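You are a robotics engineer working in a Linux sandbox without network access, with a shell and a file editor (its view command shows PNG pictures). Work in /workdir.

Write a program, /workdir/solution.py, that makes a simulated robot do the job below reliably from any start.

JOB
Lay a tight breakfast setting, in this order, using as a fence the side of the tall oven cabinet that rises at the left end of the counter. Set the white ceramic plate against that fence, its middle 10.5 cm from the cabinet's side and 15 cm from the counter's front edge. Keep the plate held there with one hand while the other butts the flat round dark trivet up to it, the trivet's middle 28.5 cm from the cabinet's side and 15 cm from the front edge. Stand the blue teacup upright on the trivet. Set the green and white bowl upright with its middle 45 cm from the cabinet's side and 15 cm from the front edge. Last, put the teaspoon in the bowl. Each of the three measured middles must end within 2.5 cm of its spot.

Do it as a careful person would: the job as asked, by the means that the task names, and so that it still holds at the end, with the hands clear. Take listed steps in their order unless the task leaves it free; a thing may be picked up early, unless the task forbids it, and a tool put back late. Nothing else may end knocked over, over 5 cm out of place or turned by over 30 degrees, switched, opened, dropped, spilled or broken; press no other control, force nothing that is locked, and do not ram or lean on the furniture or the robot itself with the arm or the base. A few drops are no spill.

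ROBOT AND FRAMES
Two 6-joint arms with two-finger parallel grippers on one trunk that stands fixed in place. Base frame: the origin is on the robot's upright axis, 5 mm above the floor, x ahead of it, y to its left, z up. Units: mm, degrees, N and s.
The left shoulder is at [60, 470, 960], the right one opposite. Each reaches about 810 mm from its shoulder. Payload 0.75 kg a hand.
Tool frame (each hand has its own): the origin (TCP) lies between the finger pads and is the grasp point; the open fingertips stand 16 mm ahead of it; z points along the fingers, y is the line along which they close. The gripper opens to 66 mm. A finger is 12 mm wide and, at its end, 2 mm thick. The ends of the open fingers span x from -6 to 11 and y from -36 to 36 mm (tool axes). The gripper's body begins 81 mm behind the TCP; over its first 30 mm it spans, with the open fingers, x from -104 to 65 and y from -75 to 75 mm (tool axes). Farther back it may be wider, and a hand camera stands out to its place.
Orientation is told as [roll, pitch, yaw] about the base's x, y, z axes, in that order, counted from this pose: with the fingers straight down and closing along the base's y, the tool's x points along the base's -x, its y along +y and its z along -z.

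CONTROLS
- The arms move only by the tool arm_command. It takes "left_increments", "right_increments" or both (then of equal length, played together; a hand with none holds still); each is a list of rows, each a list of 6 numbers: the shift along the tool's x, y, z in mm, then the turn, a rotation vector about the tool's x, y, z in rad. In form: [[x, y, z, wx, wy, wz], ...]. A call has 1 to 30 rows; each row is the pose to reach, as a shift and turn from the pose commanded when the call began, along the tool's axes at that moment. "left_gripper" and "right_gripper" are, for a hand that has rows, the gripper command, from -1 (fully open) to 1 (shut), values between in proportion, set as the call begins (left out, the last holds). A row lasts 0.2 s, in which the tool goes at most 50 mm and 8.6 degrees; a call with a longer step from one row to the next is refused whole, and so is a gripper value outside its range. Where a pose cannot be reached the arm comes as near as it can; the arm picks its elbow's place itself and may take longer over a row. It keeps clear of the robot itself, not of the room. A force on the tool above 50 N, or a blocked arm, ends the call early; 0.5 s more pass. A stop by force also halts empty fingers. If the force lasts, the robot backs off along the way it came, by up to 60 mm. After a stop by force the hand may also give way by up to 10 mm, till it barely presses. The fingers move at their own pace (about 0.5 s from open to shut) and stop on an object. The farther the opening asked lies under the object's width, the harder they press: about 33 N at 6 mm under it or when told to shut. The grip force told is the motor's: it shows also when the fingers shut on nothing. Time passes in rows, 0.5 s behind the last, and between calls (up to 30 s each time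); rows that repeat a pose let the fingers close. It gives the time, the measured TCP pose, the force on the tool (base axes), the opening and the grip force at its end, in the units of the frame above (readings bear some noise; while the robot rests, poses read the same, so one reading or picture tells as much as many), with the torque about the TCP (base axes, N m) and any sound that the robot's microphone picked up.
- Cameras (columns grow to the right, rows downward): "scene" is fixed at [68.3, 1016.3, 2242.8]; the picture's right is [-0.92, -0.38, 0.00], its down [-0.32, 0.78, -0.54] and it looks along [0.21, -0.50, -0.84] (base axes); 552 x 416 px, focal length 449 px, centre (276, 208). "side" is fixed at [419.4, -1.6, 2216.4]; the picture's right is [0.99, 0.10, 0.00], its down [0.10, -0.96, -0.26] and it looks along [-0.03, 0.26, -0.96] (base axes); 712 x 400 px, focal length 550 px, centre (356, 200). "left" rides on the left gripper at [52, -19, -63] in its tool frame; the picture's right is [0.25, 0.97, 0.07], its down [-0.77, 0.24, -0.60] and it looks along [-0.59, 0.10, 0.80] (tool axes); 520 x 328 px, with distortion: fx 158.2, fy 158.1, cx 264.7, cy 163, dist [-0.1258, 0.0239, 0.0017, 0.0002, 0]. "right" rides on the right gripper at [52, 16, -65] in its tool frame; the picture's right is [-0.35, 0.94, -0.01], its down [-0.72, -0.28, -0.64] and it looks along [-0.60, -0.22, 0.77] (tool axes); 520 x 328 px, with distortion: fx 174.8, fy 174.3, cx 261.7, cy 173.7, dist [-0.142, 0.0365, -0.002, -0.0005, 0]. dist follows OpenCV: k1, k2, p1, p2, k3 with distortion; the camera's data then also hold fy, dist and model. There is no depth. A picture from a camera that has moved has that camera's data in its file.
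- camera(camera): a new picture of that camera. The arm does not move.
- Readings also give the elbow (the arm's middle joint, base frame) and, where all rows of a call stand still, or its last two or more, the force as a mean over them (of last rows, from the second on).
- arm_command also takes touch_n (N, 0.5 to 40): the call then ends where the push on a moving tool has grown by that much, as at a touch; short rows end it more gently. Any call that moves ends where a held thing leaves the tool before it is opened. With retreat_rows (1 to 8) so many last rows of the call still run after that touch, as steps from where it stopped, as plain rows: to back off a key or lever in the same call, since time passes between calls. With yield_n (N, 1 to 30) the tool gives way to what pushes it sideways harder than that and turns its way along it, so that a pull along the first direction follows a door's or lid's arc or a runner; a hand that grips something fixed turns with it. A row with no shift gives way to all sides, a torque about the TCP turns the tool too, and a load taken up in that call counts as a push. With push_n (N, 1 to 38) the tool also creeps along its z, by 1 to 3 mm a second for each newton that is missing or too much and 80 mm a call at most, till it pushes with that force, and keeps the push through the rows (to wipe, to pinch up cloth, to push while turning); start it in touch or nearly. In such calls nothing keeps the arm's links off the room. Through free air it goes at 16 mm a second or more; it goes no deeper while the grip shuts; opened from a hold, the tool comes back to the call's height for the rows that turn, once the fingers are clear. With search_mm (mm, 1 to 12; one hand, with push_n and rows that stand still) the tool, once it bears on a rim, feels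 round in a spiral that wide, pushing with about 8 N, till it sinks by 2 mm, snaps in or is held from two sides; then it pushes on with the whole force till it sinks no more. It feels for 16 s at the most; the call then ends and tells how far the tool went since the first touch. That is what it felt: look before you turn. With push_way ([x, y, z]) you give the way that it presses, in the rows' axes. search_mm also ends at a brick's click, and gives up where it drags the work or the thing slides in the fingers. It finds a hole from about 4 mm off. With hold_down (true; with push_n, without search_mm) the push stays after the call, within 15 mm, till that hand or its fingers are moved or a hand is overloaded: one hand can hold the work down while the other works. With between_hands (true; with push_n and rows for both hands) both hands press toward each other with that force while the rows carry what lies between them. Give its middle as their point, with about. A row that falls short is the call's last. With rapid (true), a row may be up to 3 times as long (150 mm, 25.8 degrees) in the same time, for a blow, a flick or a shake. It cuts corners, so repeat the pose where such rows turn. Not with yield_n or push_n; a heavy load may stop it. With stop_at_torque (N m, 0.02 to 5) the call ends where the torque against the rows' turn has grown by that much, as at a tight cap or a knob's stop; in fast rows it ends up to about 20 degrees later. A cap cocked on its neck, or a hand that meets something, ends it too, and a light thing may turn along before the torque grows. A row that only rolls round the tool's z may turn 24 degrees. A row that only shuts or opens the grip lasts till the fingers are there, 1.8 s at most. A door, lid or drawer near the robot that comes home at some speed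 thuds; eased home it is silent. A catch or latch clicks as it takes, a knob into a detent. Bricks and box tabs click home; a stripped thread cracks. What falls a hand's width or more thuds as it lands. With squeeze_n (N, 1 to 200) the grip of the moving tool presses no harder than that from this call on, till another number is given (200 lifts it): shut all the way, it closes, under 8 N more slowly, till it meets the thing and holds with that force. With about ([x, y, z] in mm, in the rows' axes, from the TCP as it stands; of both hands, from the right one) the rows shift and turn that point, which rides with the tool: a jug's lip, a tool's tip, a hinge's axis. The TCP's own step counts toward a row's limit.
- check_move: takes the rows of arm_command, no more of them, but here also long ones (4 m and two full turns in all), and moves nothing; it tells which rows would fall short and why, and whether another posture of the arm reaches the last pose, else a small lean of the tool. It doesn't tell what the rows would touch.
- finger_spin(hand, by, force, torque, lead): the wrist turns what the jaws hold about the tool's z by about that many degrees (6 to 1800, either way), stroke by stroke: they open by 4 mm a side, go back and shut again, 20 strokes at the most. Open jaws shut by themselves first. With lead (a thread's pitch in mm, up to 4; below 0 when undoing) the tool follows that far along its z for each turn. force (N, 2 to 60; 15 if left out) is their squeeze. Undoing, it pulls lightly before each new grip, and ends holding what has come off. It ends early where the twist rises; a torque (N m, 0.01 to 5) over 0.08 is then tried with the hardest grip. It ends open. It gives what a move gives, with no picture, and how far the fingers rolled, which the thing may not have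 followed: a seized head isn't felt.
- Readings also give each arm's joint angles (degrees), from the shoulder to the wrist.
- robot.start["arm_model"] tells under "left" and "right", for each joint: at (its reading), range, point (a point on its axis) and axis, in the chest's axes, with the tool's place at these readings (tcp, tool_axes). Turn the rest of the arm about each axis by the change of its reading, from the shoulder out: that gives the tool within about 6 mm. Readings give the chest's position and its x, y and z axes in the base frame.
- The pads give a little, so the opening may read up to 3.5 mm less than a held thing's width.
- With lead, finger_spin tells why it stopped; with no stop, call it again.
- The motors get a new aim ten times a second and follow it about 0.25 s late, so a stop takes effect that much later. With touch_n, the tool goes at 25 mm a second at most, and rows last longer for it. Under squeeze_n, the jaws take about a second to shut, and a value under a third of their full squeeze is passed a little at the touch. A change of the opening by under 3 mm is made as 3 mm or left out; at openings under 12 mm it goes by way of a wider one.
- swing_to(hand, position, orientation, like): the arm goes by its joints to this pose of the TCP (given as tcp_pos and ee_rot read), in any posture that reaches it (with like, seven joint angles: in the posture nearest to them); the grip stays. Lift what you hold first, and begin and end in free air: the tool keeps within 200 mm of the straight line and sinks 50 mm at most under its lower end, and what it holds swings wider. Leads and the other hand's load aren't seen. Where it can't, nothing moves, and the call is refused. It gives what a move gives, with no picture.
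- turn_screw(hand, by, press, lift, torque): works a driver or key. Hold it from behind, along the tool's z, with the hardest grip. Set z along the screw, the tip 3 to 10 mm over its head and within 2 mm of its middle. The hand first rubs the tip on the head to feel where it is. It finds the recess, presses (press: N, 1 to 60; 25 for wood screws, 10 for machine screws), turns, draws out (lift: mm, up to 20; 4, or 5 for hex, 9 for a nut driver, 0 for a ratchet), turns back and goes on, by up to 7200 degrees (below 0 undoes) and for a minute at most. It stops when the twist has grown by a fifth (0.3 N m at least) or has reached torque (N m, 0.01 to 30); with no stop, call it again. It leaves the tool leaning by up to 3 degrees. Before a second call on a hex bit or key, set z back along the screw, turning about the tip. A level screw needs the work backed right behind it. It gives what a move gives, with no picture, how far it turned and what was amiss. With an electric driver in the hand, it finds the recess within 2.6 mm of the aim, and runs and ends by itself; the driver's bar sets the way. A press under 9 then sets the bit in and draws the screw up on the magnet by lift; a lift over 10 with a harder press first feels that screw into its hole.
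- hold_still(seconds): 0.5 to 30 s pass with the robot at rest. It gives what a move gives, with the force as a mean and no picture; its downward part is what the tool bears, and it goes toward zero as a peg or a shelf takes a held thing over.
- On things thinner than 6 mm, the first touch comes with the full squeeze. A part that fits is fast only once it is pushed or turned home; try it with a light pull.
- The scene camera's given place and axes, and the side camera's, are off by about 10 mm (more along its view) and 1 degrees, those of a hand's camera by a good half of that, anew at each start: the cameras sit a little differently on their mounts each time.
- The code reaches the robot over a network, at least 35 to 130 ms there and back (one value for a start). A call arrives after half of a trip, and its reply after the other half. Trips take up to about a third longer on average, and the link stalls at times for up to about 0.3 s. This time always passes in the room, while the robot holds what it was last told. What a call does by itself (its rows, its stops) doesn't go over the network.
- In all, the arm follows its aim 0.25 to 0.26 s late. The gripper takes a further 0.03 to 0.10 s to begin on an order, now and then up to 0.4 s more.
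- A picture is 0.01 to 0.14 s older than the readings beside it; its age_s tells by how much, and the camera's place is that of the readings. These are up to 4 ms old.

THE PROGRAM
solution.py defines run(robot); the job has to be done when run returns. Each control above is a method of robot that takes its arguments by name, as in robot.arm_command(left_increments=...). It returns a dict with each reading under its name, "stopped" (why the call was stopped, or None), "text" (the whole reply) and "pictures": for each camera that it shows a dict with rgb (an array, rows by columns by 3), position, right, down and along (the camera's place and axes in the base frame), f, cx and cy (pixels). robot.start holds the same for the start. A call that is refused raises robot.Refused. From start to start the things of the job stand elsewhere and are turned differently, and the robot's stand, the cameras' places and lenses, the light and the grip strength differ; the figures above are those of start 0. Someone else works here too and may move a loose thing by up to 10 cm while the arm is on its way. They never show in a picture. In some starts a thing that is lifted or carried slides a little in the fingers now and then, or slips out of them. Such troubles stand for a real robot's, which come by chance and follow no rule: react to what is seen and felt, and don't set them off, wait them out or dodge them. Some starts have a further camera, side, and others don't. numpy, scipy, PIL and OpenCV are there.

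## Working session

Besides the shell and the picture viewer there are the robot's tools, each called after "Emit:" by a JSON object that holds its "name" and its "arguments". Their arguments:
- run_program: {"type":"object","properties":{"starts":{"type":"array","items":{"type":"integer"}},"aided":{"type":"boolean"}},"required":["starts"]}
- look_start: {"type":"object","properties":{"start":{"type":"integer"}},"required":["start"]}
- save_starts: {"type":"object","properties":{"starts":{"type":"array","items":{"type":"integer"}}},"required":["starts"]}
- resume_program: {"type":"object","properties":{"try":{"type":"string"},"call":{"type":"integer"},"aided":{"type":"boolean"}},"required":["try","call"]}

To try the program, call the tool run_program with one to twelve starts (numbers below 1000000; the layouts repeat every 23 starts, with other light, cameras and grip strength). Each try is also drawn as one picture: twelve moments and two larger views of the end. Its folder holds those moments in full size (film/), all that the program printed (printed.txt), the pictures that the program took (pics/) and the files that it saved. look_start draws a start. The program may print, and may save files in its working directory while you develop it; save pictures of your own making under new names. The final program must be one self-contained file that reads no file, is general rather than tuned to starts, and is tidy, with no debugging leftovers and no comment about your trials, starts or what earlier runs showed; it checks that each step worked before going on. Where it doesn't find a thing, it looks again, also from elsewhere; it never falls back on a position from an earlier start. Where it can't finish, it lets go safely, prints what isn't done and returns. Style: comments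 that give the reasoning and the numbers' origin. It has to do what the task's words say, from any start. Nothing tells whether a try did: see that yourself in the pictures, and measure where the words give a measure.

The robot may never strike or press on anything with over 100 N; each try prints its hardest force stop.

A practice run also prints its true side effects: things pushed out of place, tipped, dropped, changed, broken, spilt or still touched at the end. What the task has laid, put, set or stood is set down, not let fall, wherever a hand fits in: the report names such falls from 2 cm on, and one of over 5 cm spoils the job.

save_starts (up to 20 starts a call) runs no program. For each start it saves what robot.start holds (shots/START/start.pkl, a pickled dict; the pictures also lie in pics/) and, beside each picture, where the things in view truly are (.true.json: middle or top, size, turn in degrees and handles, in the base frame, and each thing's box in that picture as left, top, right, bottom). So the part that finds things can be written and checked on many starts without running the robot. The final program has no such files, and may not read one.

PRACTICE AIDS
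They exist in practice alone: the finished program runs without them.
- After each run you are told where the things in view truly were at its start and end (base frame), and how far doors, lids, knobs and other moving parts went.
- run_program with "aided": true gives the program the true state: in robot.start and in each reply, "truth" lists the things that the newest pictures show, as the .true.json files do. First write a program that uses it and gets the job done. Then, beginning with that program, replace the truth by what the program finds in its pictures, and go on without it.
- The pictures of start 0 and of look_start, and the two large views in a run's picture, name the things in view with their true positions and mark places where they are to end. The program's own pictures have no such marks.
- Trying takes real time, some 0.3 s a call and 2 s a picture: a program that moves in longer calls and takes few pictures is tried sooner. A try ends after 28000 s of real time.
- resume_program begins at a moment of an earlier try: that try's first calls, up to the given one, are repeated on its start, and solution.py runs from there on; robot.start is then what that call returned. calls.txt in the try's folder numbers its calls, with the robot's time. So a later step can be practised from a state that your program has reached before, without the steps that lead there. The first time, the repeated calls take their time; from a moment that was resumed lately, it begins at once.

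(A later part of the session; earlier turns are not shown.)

```bash
cd /workdir/dev; cat p5_scene.py
```

```text
# Scores under which a find is more likely some other thing's edge.
SURE = {"plate": 0.45, "trivet": 0.42, "cup": 0.3, "bowl": 0.45, "spoon": 0.45, "jar": 0.3}


class Scene:
    """What the robot knows of the counter and the things on it, and its ways of looking."""

    def __init__(self, robot, arms):
        self.robot, self.arms = robot, arms
        self.fixed = [name for name in ("side", "scene") if name in robot.start["pictures"]]
        self.map = SpeckleMap(900.0)  # a worktop's usual height, until the pictures tell better
        self.located, self.waiting = [], []  # the survey's views that are in the map, and that are not yet
        self.open_views = {arm.name: [] for arm in arms}
        self.counter, self.things = None, {}
        self.misses = []  # tool poses in which taking hold went wrong
        self.vacated = np.zeros(AHEAD.shape, bool)

    def fixed_views(self):
        return [View(name, self.robot.camera(camera=name)["pictures"][name]) for name in self.fixed]

    def hand_view(self, arm):
        arm.take(self.robot.hold_still(seconds=0.5))  # the picture lags the readings
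        view = View(arm.name, self.robot.camera(camera=arm.name)["pictures"][arm.name], arm.read)
        if arm.mount_error is None and arm.opening > WIDE_OPEN - 1:
            self.open_views[arm.name].append(view)
            arm.mount_error = mount_error(self.open_views[arm.name])
        if arm.mount_error is not None:
            view.mount = shifted(view.mount, arm.mount_error)
        view.correct(arm.error)
        return view

    def park(self, arm):
        """Hold the hand before the chest, clear of the counter and looking across it."""
        self.travel(arm, pose([175, 250 * arm.side, 1150], attitude(-55 * arm.side, 0)))

    def travel(self, arm, goal):
        """Go up, across and down, unless the goal is close by."""
        change = difference(goal, arm.tool)
        if np.linalg.norm(change[:2]) > 45 or np.linalg.norm(change[3:]) > 25:
            for tool in (arm.tool, goal):
                rise = self.map.z + TRAVEL - tool[2, 3]
                if rise > 10:
                    arm.move(arm.eased(shifted(tool, rise * UP)))
        if np.linalg.norm(change) > 12:
            arm.move(goal)

    def get_ready(self, arm):
        """From a start that may be low or beside the cabinet: back first, then up and across."""
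        x, y, z = arm.read[:3, 3]
        out = y * arm.side
        if out > 330:
            if z < 1000:
                arm.move(pose([min(x, 185), y, 1000], arm.read[:3, :3]))
            x = 150 if out > 560 else 190
            arm.move(pose([x, y, max(z, 1000)], arm.read[:3, :3]))
            inward = attitude(-80 * arm.side, 0)  # turns the bulky housing away from the cabinet
            arm.move(pose([x, y, 1130], inward))
            if out > 500:
                arm.move(pose([175, arm.shoulder[1], 1130], inward))
        self.park(arm)
        arm.grip(WIDE_OPEN)

    def rough_trivet(self):
        """A first idea of where the work is: the place of the trivet on which the views agree most."""
        spots = [spot_trivet(view, self.map.z) for view in self.fixed_views()]
        for ahead, inward, toward in ((0, 0, 55), (40, 70, 15), (40, 70, -25)):
            for arm in self.arms:
                arm.move(pose([175 + ahead, (250 - inward) * arm.side, 1150], attitude(-toward * arm.side, ahead / 3)))
                spots.append(spot_trivet(self.hand_view(arm), self.map.z))
                self.park(arm)
            groups = [[(score, other) for score, other in spots if score > 0.7 and np.linalg.norm(other - place) < 90]
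                      for _, place in spots]
            best = max(groups, key=lambda group: sum(score - 0.65 for score, _ in group))
            if len(best) > 1 or best and best[0][0] > 0.93:
                return np.mean([place for _, place in best], axis=0)
        raise Trouble("the trivet is nowhere to be seen")

    def survey_from(self, arm, place, yaw):
        """Add a picture from over this place to the map; False if the arm can't get there."""
        toward = azimuth(place - arm.shoulder)

        def over(tilt):
            return pose(np.r_[place[:2], self.map.z + 180], attitude(toward, tilt, yaw - toward))

        tilts = [tilt for tilt in range(0, 35, 5) if arm.reaches(over(tilt), bend=30)]
        if not tilts:
            return False
        for more in (18, 32, 9, 42, 25, 0):  # over something dark the fingertips don't show: vary what is behind them
            if arm.mount_error is None:
                arm.move(over(tilts[0] + more))
                self.hand_view(arm)
        if arm.mount_error is None:
            raise Trouble(f"the {arm.name} hand's fingertips can't be made out in its pictures")
        arm.move(over(tilts[0]))
        self.include(self.hand_view(arm))
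        return True

    def include(self, view):
        """Add this view and any waiting ones to the map, the best match first: a poor one would bend it."""
        if not self.located:
            self.map.add(view)
            self.located.append(view)
            return
        self.waiting.append(view)
        while self.waiting:
            for view in self.waiting:
                view.correct(np.zeros(6))
            counts = [self.map.locate(view) for view in self.waiting]
            if max(counts) < 40:
                break
            self.located.append(self.waiting.pop(np.argmax(counts)))
            self.map.adjust(self.located)

    def survey(self):
        """Map the counter, find its front edge and the fence, and see where everything is."""
        left, right = self.arms
        for arm in self.arms:
            self.get_ready(arm)
        trivet, self.waiting = self.rough_trivet(), self.fixed_views()
        for arm in (right, left):  # each view overlaps those before it
            if self.survey_from(arm, trivet + [-40, -130, 0], 0):
                self.survey_from(arm, trivet + [-70, -250, 0], 0)
                break
        self.park(right)
        for leftward in (20, 120):
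            self.survey_from(left, trivet + [-60, leftward, 0], 0)
        for leftward, yaw in ((215, 45), (260, 20), (290, 60)):  # turned to the cabinet, but well short of it
            self.survey_from(left, trivet + [-45, leftward, 0], yaw)
            self.counter = find_counter(self.located, self.map.z, trivet)
            if self.counter and sum(view.name == left.name for view in self.located) > 1:
                break
        if self.counter is None:
            raise Trouble("the counter's front edge and the cabinet's side can't be made out")
        for view in self.located:
            self.map.confirm(view)
            for arm in self.arms:
                if arm.name == view.name:
                    arm.error = view.error
        for name in ("trivet", "plate", "bowl", "cup", "jar", "spoon"):
            self.find(name, self.located)

    def look(self, arm):
        """New pictures from this hand and the fixed cameras; they also tell where the hand truly is."""
        view = self.hand_view(arm)
        view.doubt /= 2  # the error of the arm's last view is a good guess
        if self.map.locate(view):
            arm.error = view.error
            self.map.confirm(view)
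            self.map.add(view)
        views = [view]
        for view in self.fixed_views():
            for earlier in self.located:
                if earlier.name == view.name:
                    view.correct(earlier.error)
                    view.white = earlier.white
                    views.append(view)
        return views

    def on_counter(self, point):
        return np.r_[point[:2], self.map.z]

    def room(self):
        """For each cell of AHEAD, how far it is from where some other thing may stand.

        That is wherever a jar would fit and no bare counter was seen.
        """
        unknown = ~(self.map.bare | self.vacated) & (self.counter.measure(AHEAD.points(0.0))[..., 1] > 20)
        unknown = cv2.morphologyEx(unknown.astype(np.uint8), cv2.MORPH_OPEN, disc(30 / AHEAD.cell))
        outside, inside = (ndimage.distance_transform_edt(side, AHEAD.cell) for side in (1 - unknown, unknown))
        return outside - inside - 15  # specks beside a thing make so much of its foot look bare

    def find(self, name, views, near=None):
        """Seek a thing round a place and at its height, or all over the counter, and remember it."""
        if near is None:
            corners = np.array([self.counter.at(u, v) for u in (-20, 950) for v in (-40, 500)])
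            grid, z = Grid(corners.min(0), corners.max(0), 2.0), self.map.z
            u, v, _ = np.moveaxis(self.counter.measure(grid.points(z)), 2, 0)
            allowed = 1.0 * ((u > 40) & (v > 10) & (v < 450))
        else:
            grid, z = Grid.around(near, 250, 2.0), near[2]
            allowed = 1.0 * (grid.distances(near) < 130)
        others = {other: thing for other, thing in self.things.items() if other != name}
        for other, thing in others.items():
            if {other, name} <= {"plate", "trivet", "bowl"}:
                allowed *= grid.distances(thing.place) > 60
        # To the distant cameras alone, even the robot's elbow can pass for the trivet.
        allowed *= np.any([view.on_hand & view.project(grid.points(z))[1] for view in views], axis=0)
        bowl = self.things.get("bowl")
        if name != "spoon":
            if near is not None:  # less proof will do just where it should be
                allowed *= np.clip(2 - grid.distances(near) / 40, 1, 1.5)
            thing = find_round(name, views, z, grid, allowed)
        elif bowl and near is not None and apart(near, bowl.place) < 100 and any(spoon_in_bowl(v, bowl) for v in views):
            thing = Thing(bowl.place, 0.0, 0.0, 1.0)
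        else:
            allowed *= AHEAD.sample(self.room(), grid.points(z)) > -30  # print on a box can look like a spoon
            thing = find_spoon(views, self.map.z, grid, allowed, others, self.things.get(name))
        DEBUG['found'] = thing
        if thing.score < SURE[name]:
            return None
        if name == "cup":
            thing.handle = find_handle(views, thing)
        self.things[name] = thing
        self.vacated |= AHEAD.distances(thing.place) < thing.radius * (name != "spoon")
        return thing

    def recheck(self, name, views, slack=10):
        """Like find, for a thing at rest: a few mm of difference are the measuring's, not a move."""
        before = self.things[name]
        thing = views and self.find(name, views, before.place)
        if thing and apart(thing.place, before.place) < slack:
            thing = self.things[name] = before
        return thing

    def bring(self, arm, goal, arms):
        """Bring one of these arms to the goal, once the other is out of its way."""
        for other in arms:
            if other is not arm:
                self.park(other)
        self.travel(arm, goal)

    def look_at(self, place, arms):
        """Look at a place from above with whichever of these hands gets there best."""
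        toward = [azimuth(place - arm.shoulder) for arm in arms]
        axes = [(tilt / 5 + abs(roll) / 10, attitude(a, tilt, roll))
                for a in toward for tilt in range(0, 55, 10) for roll in (0, 35, -35)]
        options = [(dislike, pose(place + a[:, 2] * TRAVEL / a[2, 2], a)) for dislike, a in axes]
        choice = Planner(self).choose(arms, options, lambda tool: [(0, tool)])
        if choice is None:
            return []
        self.bring(*choice[:2], arms)
        return self.look(choice[0])

    def seek(self, name, near, arms, views=None):
        """Find a thing that should be near a place; if it isn't there, look all along the counter."""
        self.things.pop(name, None)
        places = [self.counter.at(u, v) for u in (250, 450, 650, 800) for v in (130, 300)]
        if near is not None:
            thing = views and self.find(name, views, near)
            if thing:
                return thing
            places = [near] + sorted(places, key=lambda place: apart(place, near))
        for place in places:
            views = self.look_at(self.on_counter(place), arms)
            thing = views and (place is near and self.find(name, views, near) or self.find(name, views))
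            if thing:
                return thing
        raise Setback(f"the {name} is nowhere to be seen")
```

```bash
cd /workdir/dev; cat p6_job.py
```

```text
# The job's measures: from the cabinet's side and from the front edge.
SPOTS = {"plate": (105, 150), "trivet": (285, 150), "bowl": (450, 150)}
# These measures leave 5 mm between the plate's rim and the trivet, which is closed up.
BUTTED = SPOTS["trivet"][0] - SPOTS["plate"][0] - 4
# How near its target a thing must be seen, in the job's order. Of the 25 mm that the job allows,
# the rest is left to errors of measurement; cup and spoon need only be well on and in.
NEAR_ENOUGH = {"plate": 11, "trivet": 11, "cup": 25, "bowl": 14, "spoon": 50}
# The openings with which the fingers come to each thing, and leave it again.
OPENINGS = {"plate": 26, "trivet": 0, "cup": 32, "bowl": 36, "spoon": 30}
RUN_UP = 12  # the fingers come down this far behind the trivet, to be sure of missing its top


def on_fingertips(place, axes):
    """The tool pose that stands the fingertips' lower corner on a place."""
    return pose(place - 16 * axes[:, 2] + 6 * abs(axes[2, 0]) * UP, axes)


def carried(tool, origin, target, spin):
    """Where the tool ends if what it holds goes from origin to target, turned by the matrix spin."""
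    return pose(target + spin @ (tool[:3, 3] - origin), spin @ tool[:3, :3])


class Job:
    def __init__(self, robot):
        self.left, self.right = self.arms = Arm(robot, "left"), Arm(robot, "right")
        self.scene = Scene(robot, self.arms)
        self.things = self.scene.things
        self.engaged = {}  # for each hand that is down at a thing, that thing's name
        self.holder = None  # the hand that is holding the plate against the fence
        self.shortfalls = set()

    def free_arms(self):
        return [arm for arm in self.arms if arm not in self.engaged and arm.mount_error is not None]

    def target(self, name):
        counter, things = self.scene.counter, self.things
        if name == "plate":
            return counter.at(things["plate"].radius, SPOTS["plate"][1])
        if name == "trivet":
            return things["plate"].place + BUTTED * unit(counter.at(*SPOTS["trivet"]) - things["plate"].place)
        if name == "cup":
            return things["trivet"].place + things["trivet"].height * UP
        return counter.at(*SPOTS["bowl"]) if name == "bowl" else things["bowl"].place

    def undone(self):
        """The things from the first one on that was not last seen in its place."""
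        return list(itertools.dropwhile(
            lambda name: name in self.things and apart(self.things[name].place, self.target(name)) < NEAR_ENOUGH[name],
            NEAR_ENOUGH))

    def see(self, name, near, arm):
        return self.scene.seek(name, near, self.free_arms(), self.scene.look(arm))

    def close_in(self, name, plan):
        """Bring a hand up to a thing, looking on the way; gives the plan's (arm, start, end)."""
        thing = self.things.get(name) or self.scene.seek(name, None, self.free_arms())
        hovering = None
        for _ in range(4):
            choice = plan(thing)
            if choice is None:
                self.scene.seek(name, thing.place, self.free_arms())
                raise Setback(f"no hand can get at the {name}")
            arm, start, end = choice
            hover, planned = arm.eased(backed_off(start, 90)), thing
            if arm is hovering and np.linalg.norm(difference(hover, arm.tool)) < 30:
                break
            self.scene.bring(arm, hover, self.free_arms())
            thing, hovering = self.see(name, thing.place, arm), arm
        if thing.lies_like(planned):
            arm.grip(OPENINGS[name])
            arm.settle(arm.eased(backed_off(start, 45)))
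            thing = self.scene.find(name, self.scene.look(arm), thing.place)
        if thing is None or not thing.lies_like(planned):
            raise Setback(f"the {name} is no longer seen where it was")
        self.engaged[arm] = name
        return arm, shifted(start, thing.place - planned.place), end

    def take_hold(self, arm, tool):
        self.scene.misses.append(tool)  # until it has worked
        arm.move(backed_off(tool, 22), 9)
        if np.linalg.norm(difference(backed_off(tool, 22), arm.tool)[:3]) > 14:
            raise Setback(f"the hand is held up on its way down to the {self.engaged[arm]}")
        if self.engaged[arm] == "spoon":  # pinched off the counter, where an open finger may hold the hand up
            arm.stroke(shifted(tool, (arm.opening / 2 * abs(tool[2, 1]) - 2) * UP), 9)
            arm.grip(14)
            arm.stroke(shifted(tool, -4 * UP), 9)
        else:
            arm.press(tool, 9)
        arm.grip(0, squeeze=32)
        if not arm.pinching:
            raise Setback(f"the fingers have missed the {self.engaged[arm]}")
        self.scene.misses.pop()

    def holds(self, arm):
        """On a spoon that rolls onto its thin side the soft pads read as shut, so there only a slip tells."""
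        return not arm.slipped and (arm.pinching or self.engaged[arm] == "spoon")

    def check_hold(self, arm):
        if not self.holds(arm):
            raise Setback(f"the {self.engaged[arm]} is no longer between the fingers")

    def let_go(self, arm):
        """Open and draw back: along the fingers from under the plate's rim, else first upward.

        The hand stops pressing down before it opens, or a finger would drag the cup over by its rim.
        """
        name = self.engaged.pop(arm)
        self.holder = None if arm is self.holder else self.holder
        if name in ("cup", "bowl"):
            arm.stroke(shifted(arm.tool, 1.5 * UP), 4)
        arm.grip(OPENINGS[name])
        if name != "plate":
            arm.stroke(arm.eased(shifted(arm.tool, 20 * UP), bend=12), 8)
        arm.move(arm.eased(backed_off(arm.tool, 30)), 12)
        arm.move(arm.eased(backed_off(arm.tool, 70)))
        arm.grip(WIDE_OPEN)

    def plan_plate(self, plate):
        """Pinch the front rim, one finger under it: that leaves the plate's right side free."""
        starts, slide = [], self.target("plate") - plate.place
        for aside, tilt, roll in itertools.product((0, 15, -15, 30), (45, 40), (-90, 90)):
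            toward = azimuth(self.scene.counter.back) + aside
            rim = plate.place - plate.radius * heading(toward) + (plate.height - 2) * UP
            starts.append((abs(aside) / 3 + 45 - tilt, backed_off(pose(rim, attitude(toward, tilt, roll)), 5)))
        return Planner(self.scene, "plate").choose([self.left], starts, lambda tool: [(0, shifted(tool, slide))])

    def set_plate(self):
        """Slide the plate up to the fence, and keep hold of it there."""
        arm, held, _ = self.close_in("plate", self.plan_plate)
        self.take_hold(arm, held)
        plate = self.things["plate"]
        # Stop short and measure, then press lightly on the fence.
        short, pressed = (self.scene.counter.at(plate.radius + gap, SPOTS["plate"][1]) for gap in (20, -4))
        held = shifted(held, short - plate.place)
        arm.settle(held, 14)
        self.check_hold(arm)
        arm.stroke(shifted(arm.tool, pressed - self.see("plate", short, arm).place), 5)
        self.check_hold(arm)
        self.see("plate", pressed, arm)
        self.holder = arm

    def plan_trivet(self, trivet):
        """Push its edge with the shut fingertips, as far toward the plate as one posture serves.

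        Fingers that lean far must do so like a chisel, or their broad end rides up over the edge.
        If there is no room behind the trivet, a short push at an angle comes first.
        """
        planner, arms, butted = Planner(self.scene, "trivet"), self.free_arms(), self.target("trivet")
        whole, straight = apart(butted, trivet.place), azimuth(butted - trivet.place)

        def behind(place, way):
            for toward, tilt, roll in itertools.product(range(0, 360, 15), range(0, 46, 5), (90, -90, 0, 180)):
                axes = attitude(toward, tilt, roll)
                if (tilt or not roll) and abs(axes[2, 0]) < 0.3 and axes[:, 2] @ way > -0.2:
                    yield tilt / 5, on_fingertips(place - (trivet.radius + 4) * way, axes)

        if planner.choose(arms, behind(butted, heading(straight)), lambda tool: [(0, tool)]) is None:
            return None
        for angle in (0, 40, -40, 75, -75):
            way = heading(straight + angle)
            if angle:
                lengths = [(0, 50)] if planner.has_room(trivet.place + 50 * way) else []
            else:
                lengths = [(0, whole)] + [(20 + (whole - part) / 5, part) for part in np.arange(40, whole - 40, 20)]
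            choice = planner.choose(arms, behind(trivet.place - RUN_UP * way, way), lambda tool: [
                (dislike, shifted(tool, (RUN_UP + length) * way)) for dislike, length in lengths])
            if choice:
                return choice
        return None

    def push_trivet(self):
        """A disc that is pushed at one point strays, so push in short legs and aim anew after each."""
        arm, start, end = self.close_in("trivet", self.plan_trivet)
        trivet, goal = self.things["trivet"], self.target("trivet")
        lead = trivet.radius + 4  # from the fingertips to its middle
        planned = self.scene.on_counter(apply(end, 16 * UP)) + lead * unit(end[:3, 3] - start[:3, 3])
        if apart(planned, goal) > 30:
            goal = planned
        # The edge is only 10 mm high, and fingers that drag jam: feel for the counter, then keep just over it.
        arm.stroke(shifted(start, -2 * UP), 9)
        rise = (np.clip(arm.tool[2, 3] - start[2, 3], -1, 4) + 2) * UP
        for _ in range(10):
            rest, way = apart(goal, trivet.place), unit(goal - trivet.place)
            leg = rest if rest < 30 else min(45, rest - 20)  # a short last leg, or it slides under the plate's rim
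            bound_for = trivet.place + leg * way
            for place in (trivet.place - 6 * way, bound_for):
                arm.stroke(on_fingertips(place - lead * way + rise, start[:3, :3]), 8)
            trivet = self.scene.find("trivet", self.scene.look(arm), bound_for)
            if trivet is None or apart(trivet.place, bound_for) > 20:
                raise Setback("the trivet has not come along with the fingers")
            if leg == rest:
                break
            lead = np.clip(lead + (trivet.place - bound_for) @ way, trivet.radius - 8, trivet.radius + 10)
        arm.move(shifted(arm.tool, 12 * UP - 8 * way), 10)
        self.let_go(arm)
        views = self.scene.look(arm)
        self.scene.seek("trivet", goal, self.free_arms(), views)
        self.scene.recheck("plate", views)

    def butt_trivet(self):
        """Push the trivet with the free hand; only if that can't get there is the plate let go first."""
        trivet = self.things.get("trivet") or self.scene.seek("trivet", None, self.free_arms())
        if self.holder and self.plan_trivet(trivet) is None:
            self.shortfalls.add("holding the plate while the trivet was butted up to it: "
                                "only the hand that held the plate can reach there")
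            self.let_go(self.holder)
        self.push_trivet()

    def plan_vessel(self, name, thing):
        """Pinch the wall, one finger inside. The hand leans as the wall does, and may tip along it.

        If no hand reaches both the thing and its target, the plan ends on a free place between.
        """
        wall = {"cup": 6, "bowl": 20}[name]  # degrees from upright
        planner, target, starts = Planner(self.scene, name), self.target(name), []
        for around, tip, more in itertools.product(range(0, 360, 10), range(-60, 61, 5), (0, 12)):
            out = heading(around)
            if (thing.handle is None or out @ thing.handle < 0.6) and (abs(tip) > 30 or not more):
                # Tipped fingers cut across the wall's curve, and must go lower to get as much of it.
                rim = thing.place + (thing.radius - 2) * out + thing.height * UP - abs(tip) / 15 * (out + UP)
                for roll in (90, -90):
                    axes = attitude(around + 180, wall + more, roll) @ turn([0, 1, 0], tip)
                    starts.append(((tip / 13) ** 2 + 2 * more, backed_off(pose(rim, axes), -5)))
        stops = [(0, target)] + [(100 + apart(place, target) / 5, place) for place in planner.free_places()
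                                 if apart(place, target) < 220 and apart(place, thing.place) > 60]

        def ends(tool):
            for (dislike, place), yaw in itertools.product(stops, range(-90, 91, 15)):
                yield dislike + abs(yaw) / 10, carried(tool, thing.place, place, turn(UP, yaw))

        return planner.choose(self.free_arms(), starts, ends)

    def plan_spoon(self, spoon):
        """Pinch the handle; lay the head on the bowl's floor and the handle on its rim.

        A far spoon takes a leaning grip, which may not fit into the bowl. Then the plan ends on
        the counter instead, near enough for an upright grip.
        """
        if spoon.handle is None:
            return None
        bowl, planner, starts = self.things["bowl"], Planner(self.scene, "spoon"), []
        for toward, tilt, side, along in itertools.product(range(0, 360, 20), range(0, 56, 5), (1, -1), (0, 20)):
            z = attitude(toward, tilt)[:, 2]
            y = side * unit(np.cross(z, spoon.handle))
            if (tilt or not toward) and abs(y[2]) < 0.6:
                # Where one fingertip is higher, it could pass over the handle: the lower one shall sweep it in.
                tips = spoon.place + along * spoon.handle + 8 * y[2] * flat(y)
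                tool = on_fingertips(tips, np.column_stack([np.cross(y, z), y, z]))
                starts.append((tilt / 4 + 40 * abs(y[2]) + 100 * y[2] ** 2 + along / 2, tool))
        head = spoon.place - spoon.radius * spoon.handle + 8 * UP
        stops = [place for place in planner.free_places()
                 if apart(place, bowl.place) < 260 and apart(place, spoon.place) > 60]

        def ends(tool):
            for yaw, slope, roll in itertools.product(range(-180, 180, 15), (32, 26), (0, 20, -20)):
                out = turn(UP, yaw) @ spoon.handle
                spin = turn(np.cross(out, UP), slope) @ turn(out, roll) @ turn(UP, yaw)
                rim = bowl.place + (bowl.radius - 2) * out + (bowl.height + 9) * UP
                chord = 2 * (bowl.radius - 4) * np.cos(np.radians(slope))
                dislike = abs(yaw) / 30 + (32 - slope) / 2 + abs(roll) / 2
                yield dislike, carried(tool, head, rim - chord * spin @ spoon.handle, spin)
            for place in stops:
                yield 60 + self.scene.counter.measure(place)[1] / 10, shifted(tool, place - spoon.place)

        return planner.choose(self.free_arms(), starts, ends)

    def carry(self, name):
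        """Pick up the cup, the bowl or the spoon, and set it down where the plan ends."""
        plan = self.plan_spoon if name == "spoon" else lambda thing: self.plan_vessel(name, thing)
        arm, start, end = self.close_in(name, plan)
        goal = apply(end @ np.linalg.inv(start), self.things[name].place)
        self.take_hold(arm, start)
        bend, lean = (EASY_BEND, 1) if name == "spoon" else (LOADED_BEND, 0)
        if name != "spoon" and not arm.reaches(start, bend):  # slide it nearer before lifting it
            start = arm.eased(start, bend, lean)
            arm.stroke(start, 9)
        # It goes no higher than it must, so that it can't fall far: just over what it is bound for,
        # even if it hangs askew in the pinch.
        base = {"cup": "trivet", "spoon": "bowl"}.get(name) if end[2, 3] > start[2, 3] + 1 else None
        level = start[2, 3] + {None: 24, "trivet": 32, "bowl": self.things["bowl"].height + 45}[base]
        over_start, over_end = (arm.eased(shifted(tool, (level - tool[2, 3]) * UP), bend, lean)
                                for tool in (start, end))
        try:
            arm.settle(over_start, 12)
            self.check_hold(arm)
            arm.settle(over_end, 20)
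            if base:
                planned = self.things[base]
                self.scene.recheck(base, self.scene.look(arm), slack=22)  # the load hides much of it
                if self.things[base] is not planned:
                    raise Setback(f"the {base} is no longer where it was")
            self.check_hold(arm)
        except (Setback, Trouble):
            if self.holds(arm):
                arm.settle(over_start, 20)
                arm.lower(start)
            raise
        arm.lower(end)
        self.let_go(arm)
        self.see(name, goal, arm)

    def inspect(self):
        """Look at the whole setting once more."""
        views = self.scene.look_at(self.target("trivet"), self.free_arms())
        for name in NEAR_ENOUGH:
            if not self.scene.recheck(name, views):
                views = self.scene.look_at(self.scene.on_counter(self.things[name].place), self.free_arms())
                if not self.scene.recheck(name, views):
                    self.shortfalls.add(f"making sure at the end that the {name} is still in its place")

    def recover(self):
        """Take off any hand that a setback left at a thing, and see where that thing is now."""
        for arm, name in list(self.engaged.items()):
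            if arm is not self.holder:
                near = self.scene.on_counter(arm.tool[:3, 3])
                self.let_go(arm)
                self.see(name, near, arm)

    def step(self, name):
        if self.holder and name != "trivet":
            self.let_go(self.holder)
        if name == "plate":
            self.set_plate()
        elif name == "trivet":
            self.butt_trivet()
        else:
            self.carry(name)

    def work(self):
        """Always take the first step whose thing isn't seen in its place."""
        self.scene.survey()
        for _ in range(20):  # five steps, and the rest to spare for detours and setbacks
            try:
                self.recover()
                if not self.undone():
                    self.inspect()
                if not self.undone():
                    return
                self.step(self.undone()[0])
            except Setback as setback:
                print(f"Setback: {setback}.")

    def stand_clear(self):
        for arm in (self.right, self.left):
            if arm in self.engaged:
                self.let_go(arm)
            self.scene.park(arm)


def run(robot):
    job = Job(robot)
    for part in (job.work, job.stand_clear):
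        try:
            part()
        except (Setback, Trouble, robot.Refused) as problem:
            print(f"Giving up: {problem}.")
    missing = sorted(job.shortfalls) + [f"putting the {name} in its place" for name in job.undone()]
    print("Not done: " + "; ".join(missing) + "." if missing else "The setting is laid.")
```

```bash
cd /workdir/dev; cat p3_arm.py p4_plan.py log_tail.py; cat mk.sh sum.sh common.py
```

```text
UPPER_ARM, FOREARM, HAND = 305.9, 300.0, 199.8  # link lengths, from the arm's model
WIDE_OPEN = 66.0
# When an arm that is straighter than this (degrees of elbow bend; empty and with a load) is drawn in,
# the robot can take its joints' friction for a push of 50 N, and stops.
EASY_BEND, LOADED_BEND = 34, 50


def attitude(toward, tilt, roll=0.0):
    """Tool axes with the fingers leaning by tilt toward an azimuth, and rolled about themselves."""
    return Rotation.from_euler("ZYZ", [toward, -tilt, roll], degrees=True).as_matrix() @ FINGERS_DOWN


def backed_off(tool, by):
    return shifted(tool, -by * tool[:3, 2])


class Arm:
    """One arm. Goals are true poses over the counter; readings are off from them by self.error."""

    def __init__(self, robot, name):
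        self.robot, self.name = robot, name
        self.side = 1 if name == "left" else -1
        self.shoulder = np.array([60.0, 470.0 * self.side, 960.0])
        self.error = np.zeros(6)
        self.mount_error = None
        self.sag = np.zeros(3)  # what waist, shoulder and elbow are found to lag beyond the usual
        self.empty_sag = None  # while the fingers are shut: the same, before they took up their load
        self.stops, self.slipped = 0, False
        self.take(robot.start)
        self.aim = self.read  # the commanded pose, from which a call's rows are counted

    def take(self, reply):
        axes = Rotation.from_euler("xyz", reply[self.name + "_ee_rot"], degrees=True).as_matrix()
        self.read = pose(reply[self.name + "_tcp_pos"], axes @ FINGERS_DOWN)
        self.opening = reply[self.name + "_opening"]

    @property
    def tool(self):
        return nudged(self.read, self.error)

    @property
    def pinching(self):
        return 0.8 < self.opening < 20  # rims and the spoon's handle are 2 to 8 mm thick

    def joints(self, read):
        """Waist, upper arm (from upright) and elbow bend in degrees; a bend of 0 is out of reach."""
        wrist = backed_off(read, HAND)[:3, 3] - self.shoulder
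        far = np.linalg.norm(wrist)
        at_shoulder = np.arccos(np.clip((UPPER_ARM ** 2 + far ** 2 - FOREARM ** 2) / (2 * UPPER_ARM * far), -1, 1))
        bend = np.arccos(np.clip((far ** 2 - UPPER_ARM ** 2 - FOREARM ** 2) / (2 * UPPER_ARM * FOREARM), -1, 1))
        return np.degrees([np.arctan2(wrist[1], wrist[0]), np.arccos(wrist[2] / far) - at_shoulder, bend])

    def forearm(self, joints):
        """The forearm's pose: its origin is the elbow, and its z runs to the wrist."""
        waist, upper, bend = joints
        above, below = Rotation.from_euler("ZY", [[waist, upper], [waist, upper + bend]], degrees=True).as_matrix()
        return pose(self.shoulder + UPPER_ARM * above[:, 2], below)

    def split(self, read):
        """A pose as position, lean and yaw, the yaw within the half turn that the wrist has each way."""
        axis = np.cross(-UP, read[:3, 2])
        lean = axis / max(np.linalg.norm(axis), 1e-9) * np.arccos(np.clip(-read[2, 2], -1, 1))
        yaw = azimuth(-Rotation.from_rotvec(-lean).apply(read[:3, 0]))
        waist = self.joints(read)[0]
        return np.r_[read[:3, 3], np.degrees(lean), waist + (yaw - waist + 180) % 360 - 180]

    def path(self, begin, end, pace):
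        """Poses along a straight line, easing in and out, at most pace mm and 6.5 degrees apart."""
        begin = self.split(begin)
        change = self.split(end) - begin
        count = int(1.5 * max(np.linalg.norm(change[:3]) / pace, np.linalg.norm(change[3:]) / 6.5)) + 3
        shares = np.arange(1, count + 1) / count
        for share in shares * shares * (3 - 2 * shares):
            step = begin + share * change
            yield share, nudged(pose(step[:3], attitude(step[6], 0)), np.r_[0, 0, 0, step[3:6]])

    def swung(self, read, by):
        """Where the tool gets from this pose if waist, shoulder and elbow turn by so much."""
        joints = self.joints(read)
        return self.forearm(joints + by) @ np.linalg.inv(self.forearm(joints)) @ read

    def lag(self, joints):
        """Degrees that these joints stay behind their aim: one part always, one against their motion.

        Both grow with the arm's weight on the shoulder; the figures are fitted to moves in free air.
        """
        load = 0.5 * np.sin(np.radians(joints[1])) + 0.35 * np.sin(np.radians(joints[1] + joints[2]))
        return self.sag + [0, 0.55 - 2.3 * load, 0], np.array([0.15, 0.52 + load, 0.4])

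    def leading(self, read, drag):
        """The aim that the arm follows to this pose; drag is each joint's friction, from -1 to 1."""
        sag, friction = self.lag(self.joints(read))
        return self.swung(read, sag + drag * friction)

    def stroke(self, goal, pace, start=None):
        """Move straight to the goal, aiming ahead by the joints' lag; gives their drag at the end.

        A hand that presses on something gives its last goal as start, so that the push stays on.
        """
        begin = self.read if start is None else nudged(start, -self.error)
        joints = self.joints(begin)
        sag, friction = self.lag(joints)
        drag = np.clip((self.joints(self.aim) - joints - sag) / friction, -1, 1)
        excess, aims = difference(self.aim, self.leading(begin, drag)), []
        for share, step in self.path(begin, nudged(goal, -self.error), pace):
            before, joints = joints, self.joints(step)
            drag = np.clip(drag + np.clip(8 * (joints - before), -0.9, 0.9) / friction, -1, 1)
            aims.append(nudged(self.leading(step, drag), (1 - share) * excess))
        for first in range(0, len(aims), 30):
            self.command(aims[first:first + 30])
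        return drag

    def move(self, goal, pace=32.0):
        """A stroke through free air, which shows how far each joint really sags."""
        drag = self.stroke(goal, pace)
        miss = self.joints(nudged(goal, -self.error)) - self.joints(self.read)
        if np.abs(miss).max() > 5:  # no load does that: the robot has set its aim anew
            self.aim = self.leading(self.read, drag)
        else:
            self.sag = self.sag + 0.6 * miss

    def settle(self, goal, pace=32.0):
        for _ in range(5):
            self.move(goal, pace)
            if np.linalg.norm(difference(goal, self.tool)[:3]) < 3:
                break

    def press(self, goal, pace, deeper=6):
        """A stroke that may meet resistance: what the soft joints leave undone is asked for once more."""
        self.stroke(goal, pace)
        missing = difference(goal, self.tool)[:3]
        if np.linalg.norm(missing) > 4:
            self.stroke(shifted(goal, missing.clip([-10, -10, -deeper], 10)), 4, goal)

    def lower(self, goal):
        """Set a load down, in steps, for the arm sags differently on the way down."""
        for height in (16, 6):
            self.move(shifted(goal, height * UP), 12)
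        self.press(shifted(goal, -3 * UP), 9)

    def reaches(self, tool, bend):
        return self.joints(nudged(tool, -self.error))[2] > bend

    def eased(self, tool, bend=EASY_BEND, lean=1.0):
        """The pose drawn in, and leaned outward by lean degrees a mm, until the elbow has this bend."""
        out = unit(flat(tool[:3, 3] - self.shoulder))
        for _ in range(60):
            if not self.reaches(tool, bend):
                tool = nudged(tool, np.r_[-out, lean * np.cross(out, UP)])
        return tool

    def grip(self, opening, squeeze=200):
        if self.empty_sag is not None:
            self.sag = self.empty_sag
        self.empty_sag, self.slipped = None if opening else self.sag, False
        self.command([self.aim], squeeze_n=squeeze, **{self.name + "_gripper": 1 - 2 * opening / WIDE_OPEN})

    def command(self, aims, **options):
        steps = [np.linalg.inv(self.aim) @ aim for aim in aims]
        rows = [np.round(np.r_[step[:3, 3], Rotation.from_matrix(step[:3, :3]).as_rotvec()], 5).tolist()
                for step in steps]
        reply = self.robot.arm_command(**{self.name + "_increments": rows}, **options)
        self.take(reply)
        self.aim = self.read if reply["stopped"] else aims[-1]
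        if reply["stopped"]:
            problem = f"the {self.name} arm was {reply['stopped'].split(';')[0]}"
            # An arm that keeps meeting things has a wrong idea of the room; a slip doesn't count.
            self.slipped = "held thing" in problem
            self.stops += not self.slipped
            raise (Setback if self.stops < 4 else Trouble)(problem)


# The hand as balls (tool x, y, z and radius): palm, finger rail, the bulky housing, camera, wrist.
HAND_BALLS = np.array([[0, 0, -115, 38], [0, 52, -102, 26], [0, -52, -102, 26], [-55, 0, -108, 30],
                       [-92, 0, -105, 30], [42, 0, -80, 23], [0, 0, -160, 38], [0, 0, -200, 45]], float)
TALLEST = 230.0  # the tallest of the other things on the counter, a canister
TRAVEL = 165.0  # the TCP's height on the way: over boxes and jars, the wrist under the wall cabinets


def finger_balls(opening):
    return np.array([[3, side * (opening / 2 + out), z, radius] for side in (1, -1)
                     for out, z, radius in ((1, 10, 4), (6, -12, 10), (12, -42, 17))], float)


class Planner:
    """Chooses among ways to do a thing by reach, joint limits and room round the hand."""

    def __init__(self, scene, name=None):
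        self.counter, self.things, self.misses = scene.counter, scene.things, scene.misses
        self.room, self.name = scene.room(), name
        self.balls = np.vstack([finger_balls(OPENINGS.get(name, WIDE_OPEN)), HAND_BALLS])

    def has_room(self, place):
        """Whether the thing could stand there, all on the counter and clear of the others."""
        radius = self.things[self.name].radius
        gaps = [apart(place, thing.place) - thing.radius for name, thing in self.things.items() if name != self.name]
        return min(*gaps, AHEAD.sample(self.room, [place])[0], self.counter.measure(place)[1] + 20) > radius + 20

    def free_places(self):
        return filter(self.has_room, (self.counter.at(u, v) for u in range(420, 760, 40) for v in (100, 150)))

    def cost(self, arm, tool, moved=False):
        """How awkward a pose is; infinite if it can't be reached or would hit something."""
        read = nudged(tool, -arm.error)
        joints = arm.joints(read)
        if joints[2] > 155 or not arm.reaches(shifted(tool, 12 * UP), bend=12):
            return np.inf
        forearm = arm.forearm(joints)
        twist, pitch, roll = Rotation.from_matrix(forearm[:3, :3].T @ read[:3, :3]).as_euler("ZYZ", degrees=True)
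        if abs(twist) > 120 or pitch > 120 or abs(roll) > 160:
            return np.inf
        strain = np.maximum([1.5 * (36 - joints[2]), 20 - pitch, abs(roll) / 4 - 25], 0).sum() + abs(roll) / 30

        points = np.vstack([apply(tool, self.balls[:, :3]), apply(forearm, np.arange(0, FOREARM, 50)[:, None] * UP)])
        radii = np.r_[self.balls[:, 3], np.full(len(points) - len(self.balls), 40.0)]
        u, v, h = self.counter.measure(points).T
        gaps = [2 * (np.hypot(np.minimum(v, 0), np.maximum(h, 0)) - radii)[6:],  # heights are well known
                np.hypot(np.maximum(u, 0), np.minimum(v + 25, 0)) - radii]  # dials stand out from the oven
        for name, thing in self.things.items():
            beside = np.linalg.norm((points - thing.place)[:, :2], axis=1) - thing.radius
            gap = np.hypot(np.maximum(beside, 0), np.maximum(points[:, 2] - thing.place[2] - thing.height, 0)) - radii
            if not (moved and name == self.name):
                gaps.append(gap[6:])
            if name not in (self.name, "spoon") and (name, self.name) != ("bowl", "spoon"):
                gaps.append(3 * gap[:6])  # the fingers are placed more exactly than the rest
        gap = np.concatenate(gaps).min()
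        if gap < 0:
            return np.inf
        doubtful = (np.maximum(AHEAD.sample(self.room, points), h - TALLEST) - radii).min()
        strain += 25 * sum(np.linalg.norm(difference(tool, miss)) < 12 for miss in self.misses)
        return strain + 2 * max(20 - gap, 0) + 0.7 * max(20 - doubtful, 0)

    def choose(self, arms, starts, ends):
        """The best (arm, start, end), or None.

        starts lists (dislike, pose) for taking hold, and ends(pose) does the same for letting go.
        """
        rated = [(dislike + self.cost(arm, start), arm, start) for dislike, start in starts for arm in arms]
        # A hand that is already turned for one way shall not change to another for a trifle.
        rated = [(cost + min(np.linalg.norm(difference(start, arm.tool)[3:]), 60) / 6, arm, start)
                 for cost, arm, start in rated if cost < np.inf]
        least, best = np.inf, None
        for cost, arm, start in sorted(rated, key=lambda option: option[0]):
            if cost >= least:
                break
            for dislike, end in ends(start):
                if cost + dislike < least:
                    total = cost + dislike + self.cost(arm, end, moved=True)
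                    if total < least:
                        least, best = total, (arm, start, end)
        DEBUG['cost'] = least
        return best




import pickle, time, traceback
np.set_printoptions(precision=1,suppress=True,linewidth=220)
LOG=open('log.txt','w');REC=[];TRUTH={};NAMES={'plate':'side plate','trivet':'round trivet','cup':'teacup','bowl':'cereal bowl','spoon':'teaspoon','jar':'honey jar'}
def log(*a,**k): print(*a,**k,file=LOG,flush=True)
def tframe():
    c=TRUTH['back counter']; k=c['size'][0]/600; U=heading(c['yaw']);V=np.cross(UP,U)
    return Counter(np.array(c['top'])-340*k*U-250*k*V,U,V)
def tr(n):
    t=TRUTH.get(NAMES[n])
    if not t: return ''
    C=tframe();c=np.array(t['centre'],float)
    if n=='cup': c=c-13*unit(flat(np.array(t['handles'][0])-c))
    return f"TRUE {C.measure(c)[:2].round()} z{np.array(t['foot_top_z'])-C.corner[2]} tilt {t['tilt']} yaw {t['yaw']}"
class Spy:
    def __init__(s,r):
        s.r=r;s.start=r.start;s.Refused=r.Refused;s.n=0;s.upd(r.start)
        if globals().get('NOSIDE') and int(r.start['left_tcp_pos'][2]*10)%2:log('PRINT noside'); s.start['pictures'].pop('side',None)
    def upd(s,r):
        t=r.get('truth')
        if t:
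            for x in (t['things'] if isinstance(t,dict) else t): TRUTH[x['name']]=x
        if 'left_tcp_pos' in r: s.last=r
        return r
    def __getattr__(s,n):
        def f(**k): s.n+=1;return s.upd(getattr(s.r,n)(**k))
        return f
def wrap(cls,name,after):
    f=getattr(cls,name)
    def g(self,*a,**k):
        try: r=f(self,*a,**k)
        except Exception as e: log('  !!',name,repr(e)[:300]);raise
        after(self,r,*a,**k);return r
    setattr(cls,name,g)
SC=[];JOB=[]
wrap(Job,'__init__',lambda s,r,*a:JOB.append(s))
def uvh(T): return (SC[0].counter.measure(T[:3,3]) if SC and SC[0].counter else T[:3,3]).round()
wrap(Scene,'__init__',lambda s,r,*a:SC.append(s))
def watch(a):
    n=JOB[0].engaged.get(a) if JOB else None
    if n: a.lastn=n;a.left=3
    a.left=getattr(a,'left',0)-1
    if a.left>=0 and a.lastn in globals().get('WATCH',()): a.robot.r.camera(camera=a.name);return ' W '+a.lastn+tr(a.lastn)[4:]
    return ''
wrap(Arm,'stroke',lambda s,r,goal,*a,**k:log(f'   #{s.robot.n} mv',s.name[0],uvh(goal),'miss',difference(s.tool,goal),'J',np.round(s.robot.last[s.name+'_joint angles']).astype(int),'o',s.opening,'sag',s.sag,watch(s)))
wrap(Arm,'grip',lambda s,r,*a,**k:log(f'   #{s.robot.n} grip',s.name[0],a,k,s.opening,uvh(s.tool),watch(s)))
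wrap(SpeckleMap,'locate',lambda s,r,v:log('  locate',v.name,r,v.error))
def _found(s,r,name,views,near=None,reach=125,lifted=0.):
    t=DEBUG['found'];log('  find',name,'OK' if r else 'NO',f'{t.score:.2f} r{t.radius}',s.counter.measure(t.place).round(),'' if t.handle is None else round(azimuth(t.handle)),tr(name),*['HELD '+tr(n) for n in JOB[0].engaged.values() if n in('cup','spoon')])
    REC.append(dict(name=name,views=[v.__dict__ for v in views],near=near,reach=reach,lifted=lifted,z=s.map.z,counter=s.counter.__dict__,truth=dict(TRUTH),found=t.__dict__))
wrap(Scene,'find',_found)
wrap(Planner,'choose',lambda s,r,*a,**k:log('  plan',f"{DEBUG['cost']:.0f}",*((r[0].name,*[(uvh(p),r[0].split(p)[3:].round()) for p in r[1:]]) if r else ())))
_print=print
def print(*a,**k):
    _print(*a,**k)
    if 'file' not in k: log('PRINT',*a)
_run=run
def run(robot):
    t0=time.process_time()
    try: _run(Spy(robot))
    except Exception: log(traceback.format_exc());raise
    finally:
        log('cpu',time.process_time()-t0,*[n+' '+tr(n) for n in list(NAMES)[:5]],sep='\n')
        for r in REC:
            for v in r['views']: v['rgb']=v['rgb'].astype(np.uint8)
        pickle.dump(REC,open('rec.pkl','wb'))
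        if SC: cv2.imwrite('bare.png',(SC[0].map.bare*200+SC[0].vacated*55).astype(np.uint8)[::-1,::-1])
cd /workdir/dev; cat p[0-9]_*.py log_tail.py > ../solution.py; [ -n "$1" ] && echo "NOSIDE=1" >> ../solution.py; python3 -m py_compile ../solution.py
cd /workdir/runs; for d in $1_*; do echo "== $d"; grep -h "PRINT\|Error" $d/log.txt | cut -c7-110 | uniq -c; tail -6 $d/log.txt | sed 's/TRUE//; s/ yaw.*//' | tr -s ' ' | tr '\n' '|'; echo; done; date
import pickle, json, glob, numpy as np, cv2
def load(s): return pickle.load(open(f'/workdir/shots/{s}/start.pkl','rb'))
def truth(s):
    t={}
    for f in glob.glob(f'/workdir/shots/{s}/pics/*.true.json'):
        for th in json.load(open(f))['things']: t[th['name']]=th
    return t
def sheet(ims, cols, name, scale=1):
    h=max(i.shape[0] for i in ims); w=max(i.shape[1] for i in ims)
    rows=(len(ims)+cols-1)//cols
    S=np.zeros((rows*h,cols*w,3),np.uint8)
    for k,i in enumerate(ims):
        if i.ndim==2: i=np.dstack([i]*3)
        S[k//cols*h:k//cols*h+i.shape[0],k%cols*w:k%cols*w+i.shape[1]]=i
    if scale!=1: S=cv2.resize(S,None,fx=scale,fy=scale,interpolation=cv2.INTER_AREA if scale<1 else cv2.INTER_CUBIC)
    cv2.imwrite(name,S[:,:,::-1])
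def frame(t):
    c=t['back counter']; k=c['size'][0]/600; a=np.radians(c['yaw'])
    U=np.array([np.cos(a),np.sin(a)]);V=np.array([-U[1],U[0]])
    O=np.array(c['top'][:2])-340*k*U-250*k*V
    return O,U,V,c['top'][2],k
def lib(*files):
    g={}
    for f in files or sorted(glob.glob('/workdir/dev/p[0-9]_*.py')): exec(compile(open(f).read(),f,'exec'),g)
    return g
def surveys():
    for f in sorted(glob.glob('/workdir/runs/00[67]_*/log.pkl')):
        s=int(f.split('start')[1].split('/')[0]);yield s,pickle.load(open(f,'rb'))
np.set_printoptions(precision=1,suppress=True,linewidth=200)
def mkviews(G,L):
    R=G['Rotation']
    def mk(c,p,r): return G['View'](c,p,G['pose'](r[c+'_tcp_pos'],R.from_euler('xyz',r[c+'_ee_rot'],degrees=True).as_matrix()@G['FINGERS_DOWN']) if c in('left','right') else None)
    vs=[mk(c,p,r) for tag,c,p,r in L]
    for h in('left','right'):
        e=G['mount_error']([v for v in vs if v.name==h])
        for v in vs:
            if v.name==h and e is not None: v.mount=G['shifted'](v.mount,e);v.correct(v.error)
    return [v for v,l in list(zip(vs,L))[4:] if l[0]=='look' or not v.on_hand]
def regviews(G):
    reg={s:(z,p) for s,z,p in pickle.load(open('/workdir/dev/reg.pkl','rb'))}
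    for s,L in surveys():
        z,P=reg[s];views=mkviews(G,L)
        for v,(p,w) in zip(views,P): v.correct(p);v.white=w
        yield s,z,views
def show(v,P):
    c,seen=v.colours(P);return (np.clip(np.exp(c)-12,0,255)*seen[...,None]).astype(np.uint8)
def recs(G,d):
    R=pickle.load(open(f'/workdir/runs/{d}/rec.pkl','rb'))
    for r in R:
        vs=[]
        for x in r['views']:
            v=G['View'].__new__(G['View']);v.__dict__.update(x);v.rgb=v.rgb.astype(np.float32);vs.append(v)
        r['views']=vs;r['counter']=G['Counter'](**r['counter'])
    return R
```

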